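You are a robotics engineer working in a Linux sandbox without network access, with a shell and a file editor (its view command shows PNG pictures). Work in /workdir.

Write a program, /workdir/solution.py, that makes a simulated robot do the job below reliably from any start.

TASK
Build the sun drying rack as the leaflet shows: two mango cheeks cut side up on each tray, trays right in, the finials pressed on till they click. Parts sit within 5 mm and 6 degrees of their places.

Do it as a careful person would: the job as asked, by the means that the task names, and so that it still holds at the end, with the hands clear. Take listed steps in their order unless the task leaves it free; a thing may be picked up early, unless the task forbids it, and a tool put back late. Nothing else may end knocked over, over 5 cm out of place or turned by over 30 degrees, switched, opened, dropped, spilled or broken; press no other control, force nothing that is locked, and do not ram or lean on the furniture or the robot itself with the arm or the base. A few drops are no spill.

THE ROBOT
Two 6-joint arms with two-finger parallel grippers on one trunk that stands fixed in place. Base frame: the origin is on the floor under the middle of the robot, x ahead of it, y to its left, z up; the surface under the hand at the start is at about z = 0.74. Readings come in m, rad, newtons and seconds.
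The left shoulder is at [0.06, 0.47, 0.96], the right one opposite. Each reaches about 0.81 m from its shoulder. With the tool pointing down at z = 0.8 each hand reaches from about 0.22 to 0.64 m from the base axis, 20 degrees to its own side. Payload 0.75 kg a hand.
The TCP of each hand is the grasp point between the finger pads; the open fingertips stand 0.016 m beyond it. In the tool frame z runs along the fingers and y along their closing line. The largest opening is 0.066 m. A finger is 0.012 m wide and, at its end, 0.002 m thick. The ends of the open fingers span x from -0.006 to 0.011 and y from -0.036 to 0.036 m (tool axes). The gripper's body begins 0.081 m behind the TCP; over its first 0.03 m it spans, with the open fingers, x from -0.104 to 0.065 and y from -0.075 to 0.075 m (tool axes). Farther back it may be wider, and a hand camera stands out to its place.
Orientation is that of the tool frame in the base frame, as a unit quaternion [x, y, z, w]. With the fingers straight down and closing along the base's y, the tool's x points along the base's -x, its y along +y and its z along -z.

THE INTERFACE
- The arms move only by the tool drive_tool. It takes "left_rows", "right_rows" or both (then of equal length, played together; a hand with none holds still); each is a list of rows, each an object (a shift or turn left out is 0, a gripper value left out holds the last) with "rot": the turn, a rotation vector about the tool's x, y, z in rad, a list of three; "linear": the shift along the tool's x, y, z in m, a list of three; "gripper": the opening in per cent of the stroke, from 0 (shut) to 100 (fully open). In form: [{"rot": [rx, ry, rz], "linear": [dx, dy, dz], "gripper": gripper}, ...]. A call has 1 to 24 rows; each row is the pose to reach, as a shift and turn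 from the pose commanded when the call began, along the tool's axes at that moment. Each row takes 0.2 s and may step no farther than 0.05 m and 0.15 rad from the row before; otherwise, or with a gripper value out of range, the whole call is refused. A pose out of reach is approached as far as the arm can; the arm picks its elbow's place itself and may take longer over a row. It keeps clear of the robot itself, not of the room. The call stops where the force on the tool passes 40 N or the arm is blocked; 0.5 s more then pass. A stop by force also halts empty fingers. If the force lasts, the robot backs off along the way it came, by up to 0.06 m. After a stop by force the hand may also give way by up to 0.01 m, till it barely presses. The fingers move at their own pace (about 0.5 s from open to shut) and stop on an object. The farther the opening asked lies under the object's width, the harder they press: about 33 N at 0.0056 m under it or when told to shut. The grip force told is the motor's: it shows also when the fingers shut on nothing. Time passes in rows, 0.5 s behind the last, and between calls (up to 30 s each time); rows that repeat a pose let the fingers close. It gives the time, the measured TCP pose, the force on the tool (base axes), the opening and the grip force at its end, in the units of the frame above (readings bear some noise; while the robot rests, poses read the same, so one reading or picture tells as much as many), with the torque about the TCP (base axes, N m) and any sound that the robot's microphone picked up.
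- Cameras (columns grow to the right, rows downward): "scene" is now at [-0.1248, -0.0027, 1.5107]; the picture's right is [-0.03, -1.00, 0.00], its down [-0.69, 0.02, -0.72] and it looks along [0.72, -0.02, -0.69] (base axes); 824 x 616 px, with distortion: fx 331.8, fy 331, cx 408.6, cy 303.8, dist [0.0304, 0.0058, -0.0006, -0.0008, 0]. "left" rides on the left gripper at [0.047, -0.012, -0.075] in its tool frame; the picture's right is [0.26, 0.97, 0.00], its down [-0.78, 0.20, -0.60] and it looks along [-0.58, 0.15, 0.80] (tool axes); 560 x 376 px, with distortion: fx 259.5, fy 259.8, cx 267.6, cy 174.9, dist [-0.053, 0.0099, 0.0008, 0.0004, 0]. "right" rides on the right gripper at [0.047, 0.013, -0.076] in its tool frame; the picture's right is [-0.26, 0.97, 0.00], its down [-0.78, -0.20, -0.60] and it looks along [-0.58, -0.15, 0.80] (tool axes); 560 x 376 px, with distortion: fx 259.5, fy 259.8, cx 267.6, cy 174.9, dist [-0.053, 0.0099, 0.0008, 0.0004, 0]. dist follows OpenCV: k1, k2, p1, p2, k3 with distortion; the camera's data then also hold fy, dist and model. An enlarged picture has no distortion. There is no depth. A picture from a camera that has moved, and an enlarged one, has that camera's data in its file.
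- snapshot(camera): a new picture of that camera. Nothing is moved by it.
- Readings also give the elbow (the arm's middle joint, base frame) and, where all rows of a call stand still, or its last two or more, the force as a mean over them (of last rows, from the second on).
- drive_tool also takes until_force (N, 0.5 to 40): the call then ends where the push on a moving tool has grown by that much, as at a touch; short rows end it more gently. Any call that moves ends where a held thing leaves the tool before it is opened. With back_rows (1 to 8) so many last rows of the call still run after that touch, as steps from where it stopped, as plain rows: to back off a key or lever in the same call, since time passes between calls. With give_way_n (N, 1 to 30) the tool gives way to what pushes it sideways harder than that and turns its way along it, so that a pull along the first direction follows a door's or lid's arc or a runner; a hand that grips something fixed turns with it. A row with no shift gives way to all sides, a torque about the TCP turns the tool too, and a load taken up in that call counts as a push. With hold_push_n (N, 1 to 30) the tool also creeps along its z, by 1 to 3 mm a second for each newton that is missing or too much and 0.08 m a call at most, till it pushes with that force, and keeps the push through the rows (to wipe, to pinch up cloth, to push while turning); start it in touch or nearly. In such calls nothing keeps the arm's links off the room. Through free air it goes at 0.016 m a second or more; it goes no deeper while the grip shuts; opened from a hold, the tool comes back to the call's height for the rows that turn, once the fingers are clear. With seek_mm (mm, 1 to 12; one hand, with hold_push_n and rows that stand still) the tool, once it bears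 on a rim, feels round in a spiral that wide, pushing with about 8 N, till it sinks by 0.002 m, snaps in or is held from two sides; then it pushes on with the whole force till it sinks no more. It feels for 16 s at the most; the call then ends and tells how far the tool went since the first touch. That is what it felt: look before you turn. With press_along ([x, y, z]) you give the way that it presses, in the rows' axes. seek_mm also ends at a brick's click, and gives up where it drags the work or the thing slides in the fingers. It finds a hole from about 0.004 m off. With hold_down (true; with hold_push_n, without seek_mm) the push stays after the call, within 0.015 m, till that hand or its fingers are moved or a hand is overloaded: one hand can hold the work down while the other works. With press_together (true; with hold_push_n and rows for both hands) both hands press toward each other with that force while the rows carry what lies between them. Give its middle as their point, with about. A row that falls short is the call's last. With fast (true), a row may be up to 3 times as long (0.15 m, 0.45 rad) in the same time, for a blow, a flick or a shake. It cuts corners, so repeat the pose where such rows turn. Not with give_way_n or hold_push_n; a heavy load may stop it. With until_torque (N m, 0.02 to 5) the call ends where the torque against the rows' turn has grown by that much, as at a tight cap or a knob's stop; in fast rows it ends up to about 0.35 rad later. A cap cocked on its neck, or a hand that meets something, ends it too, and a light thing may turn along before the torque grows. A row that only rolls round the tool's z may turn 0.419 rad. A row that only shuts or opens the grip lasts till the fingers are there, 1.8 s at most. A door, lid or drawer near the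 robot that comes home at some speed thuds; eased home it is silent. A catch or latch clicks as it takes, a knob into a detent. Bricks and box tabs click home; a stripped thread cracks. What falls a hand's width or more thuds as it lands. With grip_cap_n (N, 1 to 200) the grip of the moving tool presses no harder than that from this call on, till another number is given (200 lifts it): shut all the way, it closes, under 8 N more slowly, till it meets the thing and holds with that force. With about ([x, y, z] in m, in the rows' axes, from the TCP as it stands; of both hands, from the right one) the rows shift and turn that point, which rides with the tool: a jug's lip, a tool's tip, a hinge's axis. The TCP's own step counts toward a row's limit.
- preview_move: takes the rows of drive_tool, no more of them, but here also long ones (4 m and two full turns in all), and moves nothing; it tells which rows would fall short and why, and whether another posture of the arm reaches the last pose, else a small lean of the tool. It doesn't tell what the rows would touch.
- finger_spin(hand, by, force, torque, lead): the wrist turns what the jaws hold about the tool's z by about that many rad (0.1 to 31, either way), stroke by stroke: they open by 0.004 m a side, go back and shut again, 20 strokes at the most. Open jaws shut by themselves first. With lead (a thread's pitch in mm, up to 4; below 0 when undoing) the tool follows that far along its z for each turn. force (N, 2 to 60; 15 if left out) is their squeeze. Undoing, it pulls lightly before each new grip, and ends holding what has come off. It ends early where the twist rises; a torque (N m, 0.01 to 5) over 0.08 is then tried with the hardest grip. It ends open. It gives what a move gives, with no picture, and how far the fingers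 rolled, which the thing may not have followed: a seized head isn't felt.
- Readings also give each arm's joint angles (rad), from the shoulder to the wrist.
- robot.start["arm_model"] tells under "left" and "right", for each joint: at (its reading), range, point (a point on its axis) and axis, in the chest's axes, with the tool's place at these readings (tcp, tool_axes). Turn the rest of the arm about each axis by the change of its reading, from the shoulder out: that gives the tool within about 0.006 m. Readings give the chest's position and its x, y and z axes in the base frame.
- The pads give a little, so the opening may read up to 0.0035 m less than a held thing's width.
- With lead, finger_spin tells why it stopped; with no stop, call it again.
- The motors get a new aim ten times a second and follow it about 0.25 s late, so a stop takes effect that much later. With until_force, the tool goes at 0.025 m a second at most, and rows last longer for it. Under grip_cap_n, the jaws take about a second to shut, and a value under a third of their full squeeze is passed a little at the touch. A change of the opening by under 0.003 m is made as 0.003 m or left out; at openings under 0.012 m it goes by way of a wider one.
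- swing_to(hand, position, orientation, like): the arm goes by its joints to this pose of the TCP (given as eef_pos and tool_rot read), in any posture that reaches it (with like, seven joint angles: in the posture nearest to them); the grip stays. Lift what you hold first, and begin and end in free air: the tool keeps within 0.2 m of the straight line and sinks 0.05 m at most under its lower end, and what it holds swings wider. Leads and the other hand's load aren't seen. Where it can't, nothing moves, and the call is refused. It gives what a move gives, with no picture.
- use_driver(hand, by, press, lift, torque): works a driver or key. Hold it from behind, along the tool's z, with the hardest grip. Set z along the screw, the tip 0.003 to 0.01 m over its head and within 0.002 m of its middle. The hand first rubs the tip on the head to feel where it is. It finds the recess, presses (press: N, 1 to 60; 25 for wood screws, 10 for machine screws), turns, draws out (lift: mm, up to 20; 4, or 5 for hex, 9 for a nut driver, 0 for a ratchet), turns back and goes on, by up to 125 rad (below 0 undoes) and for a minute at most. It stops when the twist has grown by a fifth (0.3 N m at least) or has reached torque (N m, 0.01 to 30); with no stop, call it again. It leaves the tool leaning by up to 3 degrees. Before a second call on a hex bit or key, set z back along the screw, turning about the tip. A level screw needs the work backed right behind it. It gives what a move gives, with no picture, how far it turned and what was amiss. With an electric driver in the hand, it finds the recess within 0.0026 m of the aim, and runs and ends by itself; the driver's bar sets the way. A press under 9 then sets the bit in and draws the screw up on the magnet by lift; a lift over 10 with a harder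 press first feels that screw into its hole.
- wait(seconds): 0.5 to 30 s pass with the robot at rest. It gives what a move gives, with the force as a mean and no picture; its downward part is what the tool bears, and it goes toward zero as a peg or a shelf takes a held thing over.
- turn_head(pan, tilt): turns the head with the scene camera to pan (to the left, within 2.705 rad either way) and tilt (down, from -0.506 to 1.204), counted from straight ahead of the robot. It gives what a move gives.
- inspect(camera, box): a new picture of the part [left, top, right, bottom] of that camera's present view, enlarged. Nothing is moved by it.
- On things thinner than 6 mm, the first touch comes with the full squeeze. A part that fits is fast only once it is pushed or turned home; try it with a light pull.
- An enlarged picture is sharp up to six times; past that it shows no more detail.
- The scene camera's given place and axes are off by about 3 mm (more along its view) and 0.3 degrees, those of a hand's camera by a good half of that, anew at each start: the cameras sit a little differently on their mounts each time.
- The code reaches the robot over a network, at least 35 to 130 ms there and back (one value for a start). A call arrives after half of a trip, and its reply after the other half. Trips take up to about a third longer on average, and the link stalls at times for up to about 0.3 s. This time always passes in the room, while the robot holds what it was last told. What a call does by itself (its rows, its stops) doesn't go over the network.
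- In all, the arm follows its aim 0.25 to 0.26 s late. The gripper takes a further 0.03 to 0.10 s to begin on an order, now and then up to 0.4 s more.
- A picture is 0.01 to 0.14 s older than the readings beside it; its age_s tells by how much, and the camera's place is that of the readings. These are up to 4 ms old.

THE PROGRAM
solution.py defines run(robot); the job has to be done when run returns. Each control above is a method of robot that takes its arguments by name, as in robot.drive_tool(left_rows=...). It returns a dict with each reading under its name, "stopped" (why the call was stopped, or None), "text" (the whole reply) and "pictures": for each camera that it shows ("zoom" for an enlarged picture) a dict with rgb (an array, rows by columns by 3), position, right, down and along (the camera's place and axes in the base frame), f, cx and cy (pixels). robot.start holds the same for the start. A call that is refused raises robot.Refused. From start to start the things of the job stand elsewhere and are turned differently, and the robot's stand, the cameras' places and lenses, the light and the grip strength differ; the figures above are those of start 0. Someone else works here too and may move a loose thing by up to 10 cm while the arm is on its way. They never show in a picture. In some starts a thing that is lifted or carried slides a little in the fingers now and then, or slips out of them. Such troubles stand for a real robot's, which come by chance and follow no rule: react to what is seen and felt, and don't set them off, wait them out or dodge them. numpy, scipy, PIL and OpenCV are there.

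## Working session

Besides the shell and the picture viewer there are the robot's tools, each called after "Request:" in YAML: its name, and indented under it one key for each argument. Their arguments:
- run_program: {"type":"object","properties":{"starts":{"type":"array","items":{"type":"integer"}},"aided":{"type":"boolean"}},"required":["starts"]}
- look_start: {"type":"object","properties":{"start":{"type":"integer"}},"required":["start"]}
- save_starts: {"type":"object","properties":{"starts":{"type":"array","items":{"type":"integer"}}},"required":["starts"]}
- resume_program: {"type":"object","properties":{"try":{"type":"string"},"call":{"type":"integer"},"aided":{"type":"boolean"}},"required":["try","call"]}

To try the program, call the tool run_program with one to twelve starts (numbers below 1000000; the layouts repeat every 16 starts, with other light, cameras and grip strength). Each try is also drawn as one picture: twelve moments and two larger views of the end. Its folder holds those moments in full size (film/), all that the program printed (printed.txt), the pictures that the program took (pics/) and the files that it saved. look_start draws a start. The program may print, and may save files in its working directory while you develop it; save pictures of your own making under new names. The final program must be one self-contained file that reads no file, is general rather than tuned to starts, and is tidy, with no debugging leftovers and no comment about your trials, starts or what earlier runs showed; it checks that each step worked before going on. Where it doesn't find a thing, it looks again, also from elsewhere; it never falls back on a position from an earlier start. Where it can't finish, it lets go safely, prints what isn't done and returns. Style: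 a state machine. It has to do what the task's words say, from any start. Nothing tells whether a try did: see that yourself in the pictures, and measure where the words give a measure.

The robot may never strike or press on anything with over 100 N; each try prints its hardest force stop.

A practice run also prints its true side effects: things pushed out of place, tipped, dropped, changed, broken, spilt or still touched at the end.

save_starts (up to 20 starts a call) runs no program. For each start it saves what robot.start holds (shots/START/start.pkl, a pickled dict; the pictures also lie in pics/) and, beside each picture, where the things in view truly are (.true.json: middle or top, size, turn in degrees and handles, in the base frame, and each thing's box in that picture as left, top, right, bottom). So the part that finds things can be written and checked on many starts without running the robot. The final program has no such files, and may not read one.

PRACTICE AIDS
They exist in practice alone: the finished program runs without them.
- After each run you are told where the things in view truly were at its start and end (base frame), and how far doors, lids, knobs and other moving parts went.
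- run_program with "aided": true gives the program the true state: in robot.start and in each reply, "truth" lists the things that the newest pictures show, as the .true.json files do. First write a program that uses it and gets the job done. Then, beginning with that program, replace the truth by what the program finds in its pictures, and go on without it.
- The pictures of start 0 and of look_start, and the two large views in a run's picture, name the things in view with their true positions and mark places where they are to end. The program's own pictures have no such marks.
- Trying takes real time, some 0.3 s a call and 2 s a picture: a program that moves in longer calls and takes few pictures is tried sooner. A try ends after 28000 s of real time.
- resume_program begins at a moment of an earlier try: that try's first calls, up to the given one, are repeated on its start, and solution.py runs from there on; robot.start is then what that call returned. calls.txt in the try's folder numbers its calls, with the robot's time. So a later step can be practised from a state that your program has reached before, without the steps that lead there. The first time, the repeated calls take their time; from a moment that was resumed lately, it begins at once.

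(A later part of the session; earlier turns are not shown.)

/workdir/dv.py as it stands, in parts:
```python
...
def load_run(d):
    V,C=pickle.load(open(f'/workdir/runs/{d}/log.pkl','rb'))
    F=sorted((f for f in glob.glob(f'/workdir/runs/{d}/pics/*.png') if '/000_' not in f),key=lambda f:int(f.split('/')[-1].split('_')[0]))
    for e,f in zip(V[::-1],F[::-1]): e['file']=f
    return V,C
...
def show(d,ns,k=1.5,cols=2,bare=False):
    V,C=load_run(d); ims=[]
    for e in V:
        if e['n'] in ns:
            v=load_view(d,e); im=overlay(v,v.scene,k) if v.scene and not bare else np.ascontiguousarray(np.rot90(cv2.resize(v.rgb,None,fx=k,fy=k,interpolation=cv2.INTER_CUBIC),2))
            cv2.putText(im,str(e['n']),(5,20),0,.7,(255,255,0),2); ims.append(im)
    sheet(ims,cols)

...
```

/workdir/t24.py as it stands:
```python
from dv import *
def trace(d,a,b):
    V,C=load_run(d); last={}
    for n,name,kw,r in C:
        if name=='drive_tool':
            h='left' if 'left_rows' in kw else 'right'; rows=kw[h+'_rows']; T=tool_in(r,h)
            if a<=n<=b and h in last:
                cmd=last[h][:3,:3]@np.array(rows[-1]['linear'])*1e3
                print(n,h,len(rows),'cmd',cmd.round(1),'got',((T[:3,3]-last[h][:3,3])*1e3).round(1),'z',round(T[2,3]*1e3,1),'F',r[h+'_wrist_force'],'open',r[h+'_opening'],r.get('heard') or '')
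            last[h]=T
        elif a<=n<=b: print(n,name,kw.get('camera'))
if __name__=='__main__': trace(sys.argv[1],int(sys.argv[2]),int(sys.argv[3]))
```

```bash
cd /workdir; for s in 49 51 53 54 60 61; do echo "--- $s"; grep -h "INJECT\|TROUBLE\|Error" runs/031_start$s/log.txt | cut -c1-105 | head -14; done; grep -h rss runs/031*/log.txt | sort | uniq | tail -1
```

```text
--- 49
TROUBLE 62 the ladder slipped out of the fingers
TROUBLE 83 a ladder was not found
TROUBLE 137 the ladder is not where it was
TROUBLE 147 a ladder was not found
TROUBLE 199 a ladder was not found
TROUBLE 251 a ladder was not found
TROUBLE 303 no way to bring the ladder to its place
TROUBLE 312 a ladder was not found
--- 51
INJECT 146 finial 1 [360.8 37.8 765.5 | -0.5 -1.0 -45.3]
TROUBLE 148 the finial slipped (injected)
INJECT 231 tray 1 [497.5 -67.7 786.4 | -0.2 0.3 -0.1]
TROUBLE 233 the tray slipped (injected)
TROUBLE 244 a ladder is no longer in the rack
TROUBLE 254 a ladder was not found
TROUBLE 306 a ladder was not found
TROUBLE 358 a ladder was not found
TROUBLE 410 a ladder was not found
TROUBLE 462 a ladder was not found
TROUBLE 514 a ladder was not found
--- 53
INJECT 182 tray 1 [450.0 -81.2 801.7 | 0.7 -0.4 -89.6]
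TROUBLE 184 the tray slipped (injected)
INJECT 207 tray 1 [453.8 -75.8 771.1 | -0.2 -0.3 -51.4]
TROUBLE 209 the tray slipped (injected)
INJECT 374 tray 1 [455.4 210.6 798.1 | 0.6 -0.1 -20.3]
TROUBLE 376 the tray slipped (injected)
TROUBLE 573 the tray slipped out of the fingers
INJECT 858 finial 1 [502.4 57.9 813.8 | -0.5 -0.0 1.7]
TROUBLE 860 the finial slipped (injected)
TROUBLE 928 the right arm can't reach
TROUBLE 934 there is no place to set the finial down
TROUBLE 940 there is no place to set the finial down
TROUBLE 941 there is no place to set the finial down
TROUBLE 942 there is no place to set the finial down
--- 54
INJECT 185 tray 1 [549.6 -15.6 786.4 | 0.1 -0.1 -0.2]
TROUBLE 187 the tray slipped (injected)
TROUBLE 198 a ladder is no longer in the rack
TROUBLE 208 a ladder was not found
TROUBLE 260 a ladder was not found
TROUBLE 312 a ladder was not found
TROUBLE 364 a tray was not found
TROUBLE 416 a tray was not found
TROUBLE 468 a tray was not found
--- 60
TROUBLE 60 the ladder slipped out of the fingers
INJECT 237 cheek 1 [418.7 -155.0 774.3 | -0.4 0.3 29.2]
TROUBLE 239 the cheek slipped (injected)
TROUBLE 302 the left arm was stopped: out of reach
TROUBLE 316 the left arm was stopped: out of reach
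TROUBLE 318 the left arm was stopped: out of reach
TROUBLE 320 the left arm was stopped: out of reach
TROUBLE 322 the left arm was stopped: out of reach
TROUBLE 324 the left arm was stopped: out of reach
TROUBLE 326 the left arm was stopped: out of reach
TROUBLE 328 the left arm was stopped: out of reach
--- 61
INJECT 146 finial 1 [420.1 16.4 764.0 | -1.1 -0.3 -90.7]
TROUBLE 148 the finial slipped (injected)
INJECT 250 cheek 1 [411.6 -189.4 752.9 | 0.2 -0.0 -89.1]
TROUBLE 252 the cheek slipped (injected)
INJECT 399 tray 1 [411.3 -70.3 831.3 | -0.2 0.1 -0.3]
TROUBLE 401 the tray slipped (injected)
TROUBLE 412 a tray was not found
TROUBLE 473 the right arm was stopped: out of reach
INJECT 523 tray 3 [343.2 -68.5 791.5 | 0.4 -0.0 -0.7]
TROUBLE 525 the tray slipped (injected)
INJECT 593 tray 1 [422.8 124.7 788.9 | 0.1 0.4 -0.3]
TROUBLE 595 the tray slipped (injected)
TROUBLE 606 no way to bring the tray to its place
TROUBLE 616 no way to bring the tray to its place
   rss 343
```

```bash
cd /workdir && for s in 49 60; do sed -n '/checkpoint 5[0-9] stand/,+22p' runs/031_start$s/log.txt | cut -c1-220; done; python3 t24.py 031_start49 55 64; python3 t24.py 031_start60 55 62; python3 -c "
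from dv import *
V,C=load_run('031_start49'); ns=[e['n'] for e in V if 54<e['n']<140]; print(ns)
show('031_start49',ns[:8],.9,4,bare=True)"
```

```text
== checkpoint 54 stand_ladder t 93.1 155
pick ladder right grasp [-50.0 -1.5 183.2 | -24.4 138.2 8.9]
   fits [(88, 0.7), (88, 0.68)]
  recheck 56 ladder 88 0.7 [-0.7 0.2 -0.0 | 0.0 -0.0 -0.2]
  at grasp [1.4 -0.9 -0.6 | 0.0 0.3 -0.0]
  closed 0.0067 32.8 [0.3 -1.1 -0.5 | 0.1 0.0 0.1]
   # 62 134.2 ['stopped in row 4 (right hand): the held thing left the tool; the commanded pose is now the measured one']
TROUBLE 62 the ladder slipped out of the fingers
== checkpoint 62 recover t 134.2 179
   rss 316
== checkpoint 63 check_rack t 135.9 180
  rack 73 [-0.8 0.7 0.0 | 0.0 -0.0 -0.0] []
== checkpoint 73 search t 156.1 193
  guess ladder [536.8 -257.2 746.4 | -0.1 -2.3 -0.4] 384 0.31
  guess ladder [536.8 -258.8 746.1 | 3.8 -1.0 -179.8] 306 0.34
  guess ladder [479.4 -232.7 756.9 | 3.2 -1.1 -3.6] 340 0.22
  guess ladder [482.7 -236.0 753.6 | -3.2 -3.6 177.2] 294 0.24
  guess ladder [536.4 -310.5 739.7 | 1.0 0.9 -2.3] 287 0.26
  guess ladder [533.8 -290.4 745.9 | 2.0 6.7 -175.7] 300 0.36
  guess ladder [559.1 -249.6 747.9 | 2.1 3.4 -5.7] 375 0.23
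  guess ladder [557.1 -257.1 746.6 | 6.9 0.3 179.1] 319 0.19
  guess ladder [516.9 -126.7 772.4 | -6.0 3.4 -4.6] 801 0.11
  guess ladder [518.2 -171.0 758.4 | -3.8 2.7 1.0] 778 0.18
== checkpoint 54 stand_ladder t 90.2 165
pick ladder right grasp [-51.3 -1.9 182.3 | -22.6 128.4 10.6]
  recheck 56 ladder 86 0.87 [-1.1 -0.1 -0.0 | 0.0 0.0 0.0]
  at grasp [0.7 0.5 0.3 | 0.1 0.1 -0.0]
  closed 0.0067 32.8 [-1.3 0.8 1.0 | -0.1 -0.4 -0.2]
   # 60 128.5 ['stopped in row 5 (right hand): the held thing left the tool; the commanded pose is now the measured one']
TROUBLE 60 the ladder slipped out of the fingers
== checkpoint 60 recover t 128.5 187
== checkpoint 61 search t 130.1 191
  guess ladder [576.0 -143.5 750.2 | 0.1 -0.1 0.9] 881 0.86
  guess ladder [576.0 -143.9 750.3 | 0.2 -0.1 -179.1] 811 0.67
== checkpoint 71 stand_ladder t 148.5 207
pick ladder right grasp [-51.3 -1.9 182.3 | -22.6 128.4 10.6]
   fits [(85, 0.81), (85, 0.81)]
  recheck 73 ladder 85 0.81 [-1.2 0.0 0.0 | 0.0 0.0 0.1]
  at grasp [-0.2 1.1 0.6 | 0.0 0.1 0.1]
  closed 0.0068 33.0 [-1.4 0.2 1.2 | 0.1 -0.3 0.1]
  measure 83 586 0.91 moved [2.0 1.0 -0.4 | 0.8 -0.2 -1.5] bias [-0.6 -0.2 0.3 | -0.2 0.0 -0.2] base [-1.1 0.6 0.0 | 0.0 -0.0 -0.1]
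  measure 88 278 0.94 moved [-0.4 0.3 0.5 | 0.1 0.1 0.2] bias [-0.2 -0.2 0.1 | -0.2 0.1 -0.0]
  align [-0.5 0.5 1.1 | 0.1 -0.0 0.2] []
  measure 91 274 0.92 moved [0.5 0.0 0.1 | -0.1 -0.1 0.2] bias [-0.2 -0.2 0.1 | -0.1 0.1 -0.1]
  entered [0.2 0.7 -13.1 | -0.1 -0.0 0.2] [2.4, 3.8, 4.3]
  confirm 96 ladder 377 0.89 [0.4 0.8 -0.2 | 0.2 -0.0 0.6]
55 right 10 cmd [125.3 200.9 -53.5] got [124.8 194.2 -47.8] z 968.8 F [-6.7, -5.9, 0.2] open 0.0217 
56 snapshot right
57 right 4 cmd [  8.4   2.3 -18.2] got [  7.8   6.6 -15.3] z 953.5 F [-3.5, -2.8, 2.1] open 0.0217 
58 right 1 cmd [-0.7 -1.3 -2.4] got [-0.7 -1.4 -3. ] z 950.5 F [-4.4, -4.6, 0.1] open 0.0217 
59 right 6 cmd [  8.    3.3 -17.4] got [  6.7   1.2 -18.3] z 932.2 F [-6.2, -7.0, 0.5] open 0.0217 
60 right 1 cmd [ 0. -0.  0.] got [1.1 0.2 0.6] z 932.8 F [-3.5, -2.5, 1.2] open 0.0067 
61 right 5 cmd [-0.5  0.1 48. ] got [-0.6 -0.6 24.9] z 957.7 F [1.0, 0.8, -7.5] open 0.0067 
62 right 14 cmd [ -7.  202.4 -21.5] got [-0.9 37.2  3.3] z 961.0 F [1.9, 1.6, 0.7] open 0.0 
63 right 5 cmd [-0.7  1.  50.6] got [-0.4  0.5 33.3] z 994.3 F [0.7, 1.1, -5.4] open 0.0 
64 right 12 cmd [-143.3 -237.5   20.1] got [-140.6 -236.9   29. ] z 1023.3 F [7.5, 2.3, 1.5] open 0.0 
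55 right 12 cmd [170.1 200.2 -62.9] got [167.9 195.2 -57.5] z 962.0 F [-7.4, -6.9, 0.9] open 0.0212 
56 snapshot right
57 right 4 cmd [  9.5   2.8 -15.6] got [  8.7   6.  -15.4] z 946.6 F [-7.7, -5.7, 1.5] open 0.0212 
58 right 6 cmd [  8.7   3.  -15.8] got [  8.9   3.  -15.8] z 930.8 F [-6.5, -5.8, 1.6] open 0.0212 
59 right 1 cmd [0. 0. 0.] got [1.5 0.9 1. ] z 931.8 F [-4.9, -2.8, 2.8] open 0.0067 
60 right 5 cmd [-0.1 -1.2 49.1] got [-0.6 -2.1 26.9] z 958.7 F [0.6, 0.4, 0.1] open 0.0 
61 right 5 cmd [ 1.5  1.3 49.6] got [-0.5  1.4 30. ] z 988.7 F [-0.8, 0.3, -6.7] open 0.0 
62 right 12 cmd [-189.2 -214.    20.4] got [-185.5 -211.8   29.5] z 1018.2 F [8.8, 3.6, 1.3] open 0.0 
[56, 66, 68, 71, 73, 76, 78, 81, 83, 87, 89, 91, 93, 95, 97, 99, 101, 103, 105, 107, 109, 112, 114, 116, 118, 120, 122, 124, 126, 128, 130, 132, 134, 137]
```

View /workdir/pics/a.png

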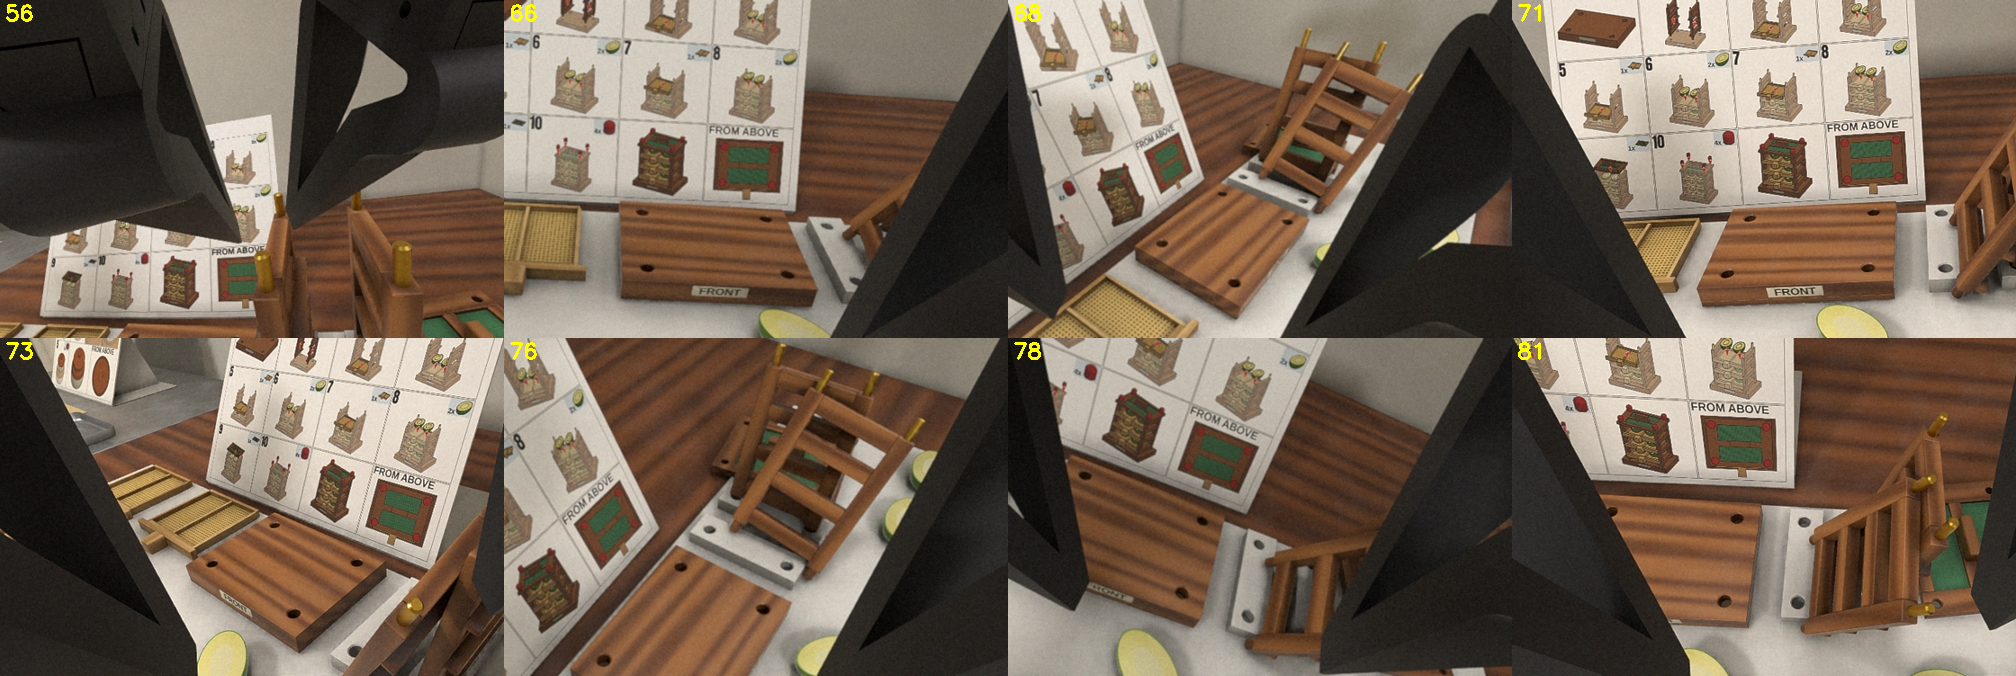

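```bash
cd /workdir && ls && wc -l src/*.py
```

```text
__pycache__
cal2.pkl
coll.py
dv.py
e1.py
e2.py
e3.py
e4.py
ed.py
fake.py
geo.py
kin.py
mk.sh
mk9.sh
mlib.py
parts0.py
pics
runs
shots
solution.py
src
start0
t1.py
t10.py
t11.py
t12.py
t13.py
t14.py
t15.py
t16.pkl
t16.py
t17.py
t18.py
t19.py
t2.py
t20.py
t21.py
t22.py
t23.py
t24.py
t25.py
t26.py
t27.py
t28.py
t29.py
t3.py
t30.py
t3b.py
t4.py
t5.py
t6.py
t7.py
t8.py
t9.py
tile.py
views2.pkl
vis.py
   148 src/a_geom.py
   163 src/b_parts.py
   268 src/c_vision.py
   248 src/d_arm.py
   461 src/e_world.py
   326 src/f_skills.py
   282 src/g_build.py
   125 src/h_job.py
    21 src/x1.py
    31 src/x10.py
    20 src/x2.py
    27 src/x3.py
    18 src/x4.py
     9 src/x5.py
    27 src/x6.py
    21 src/x7.py
    49 src/x8.py
     5 src/x9.py
    15 src/x9b.py
    53 src/z_dev.py
  2317 total
```

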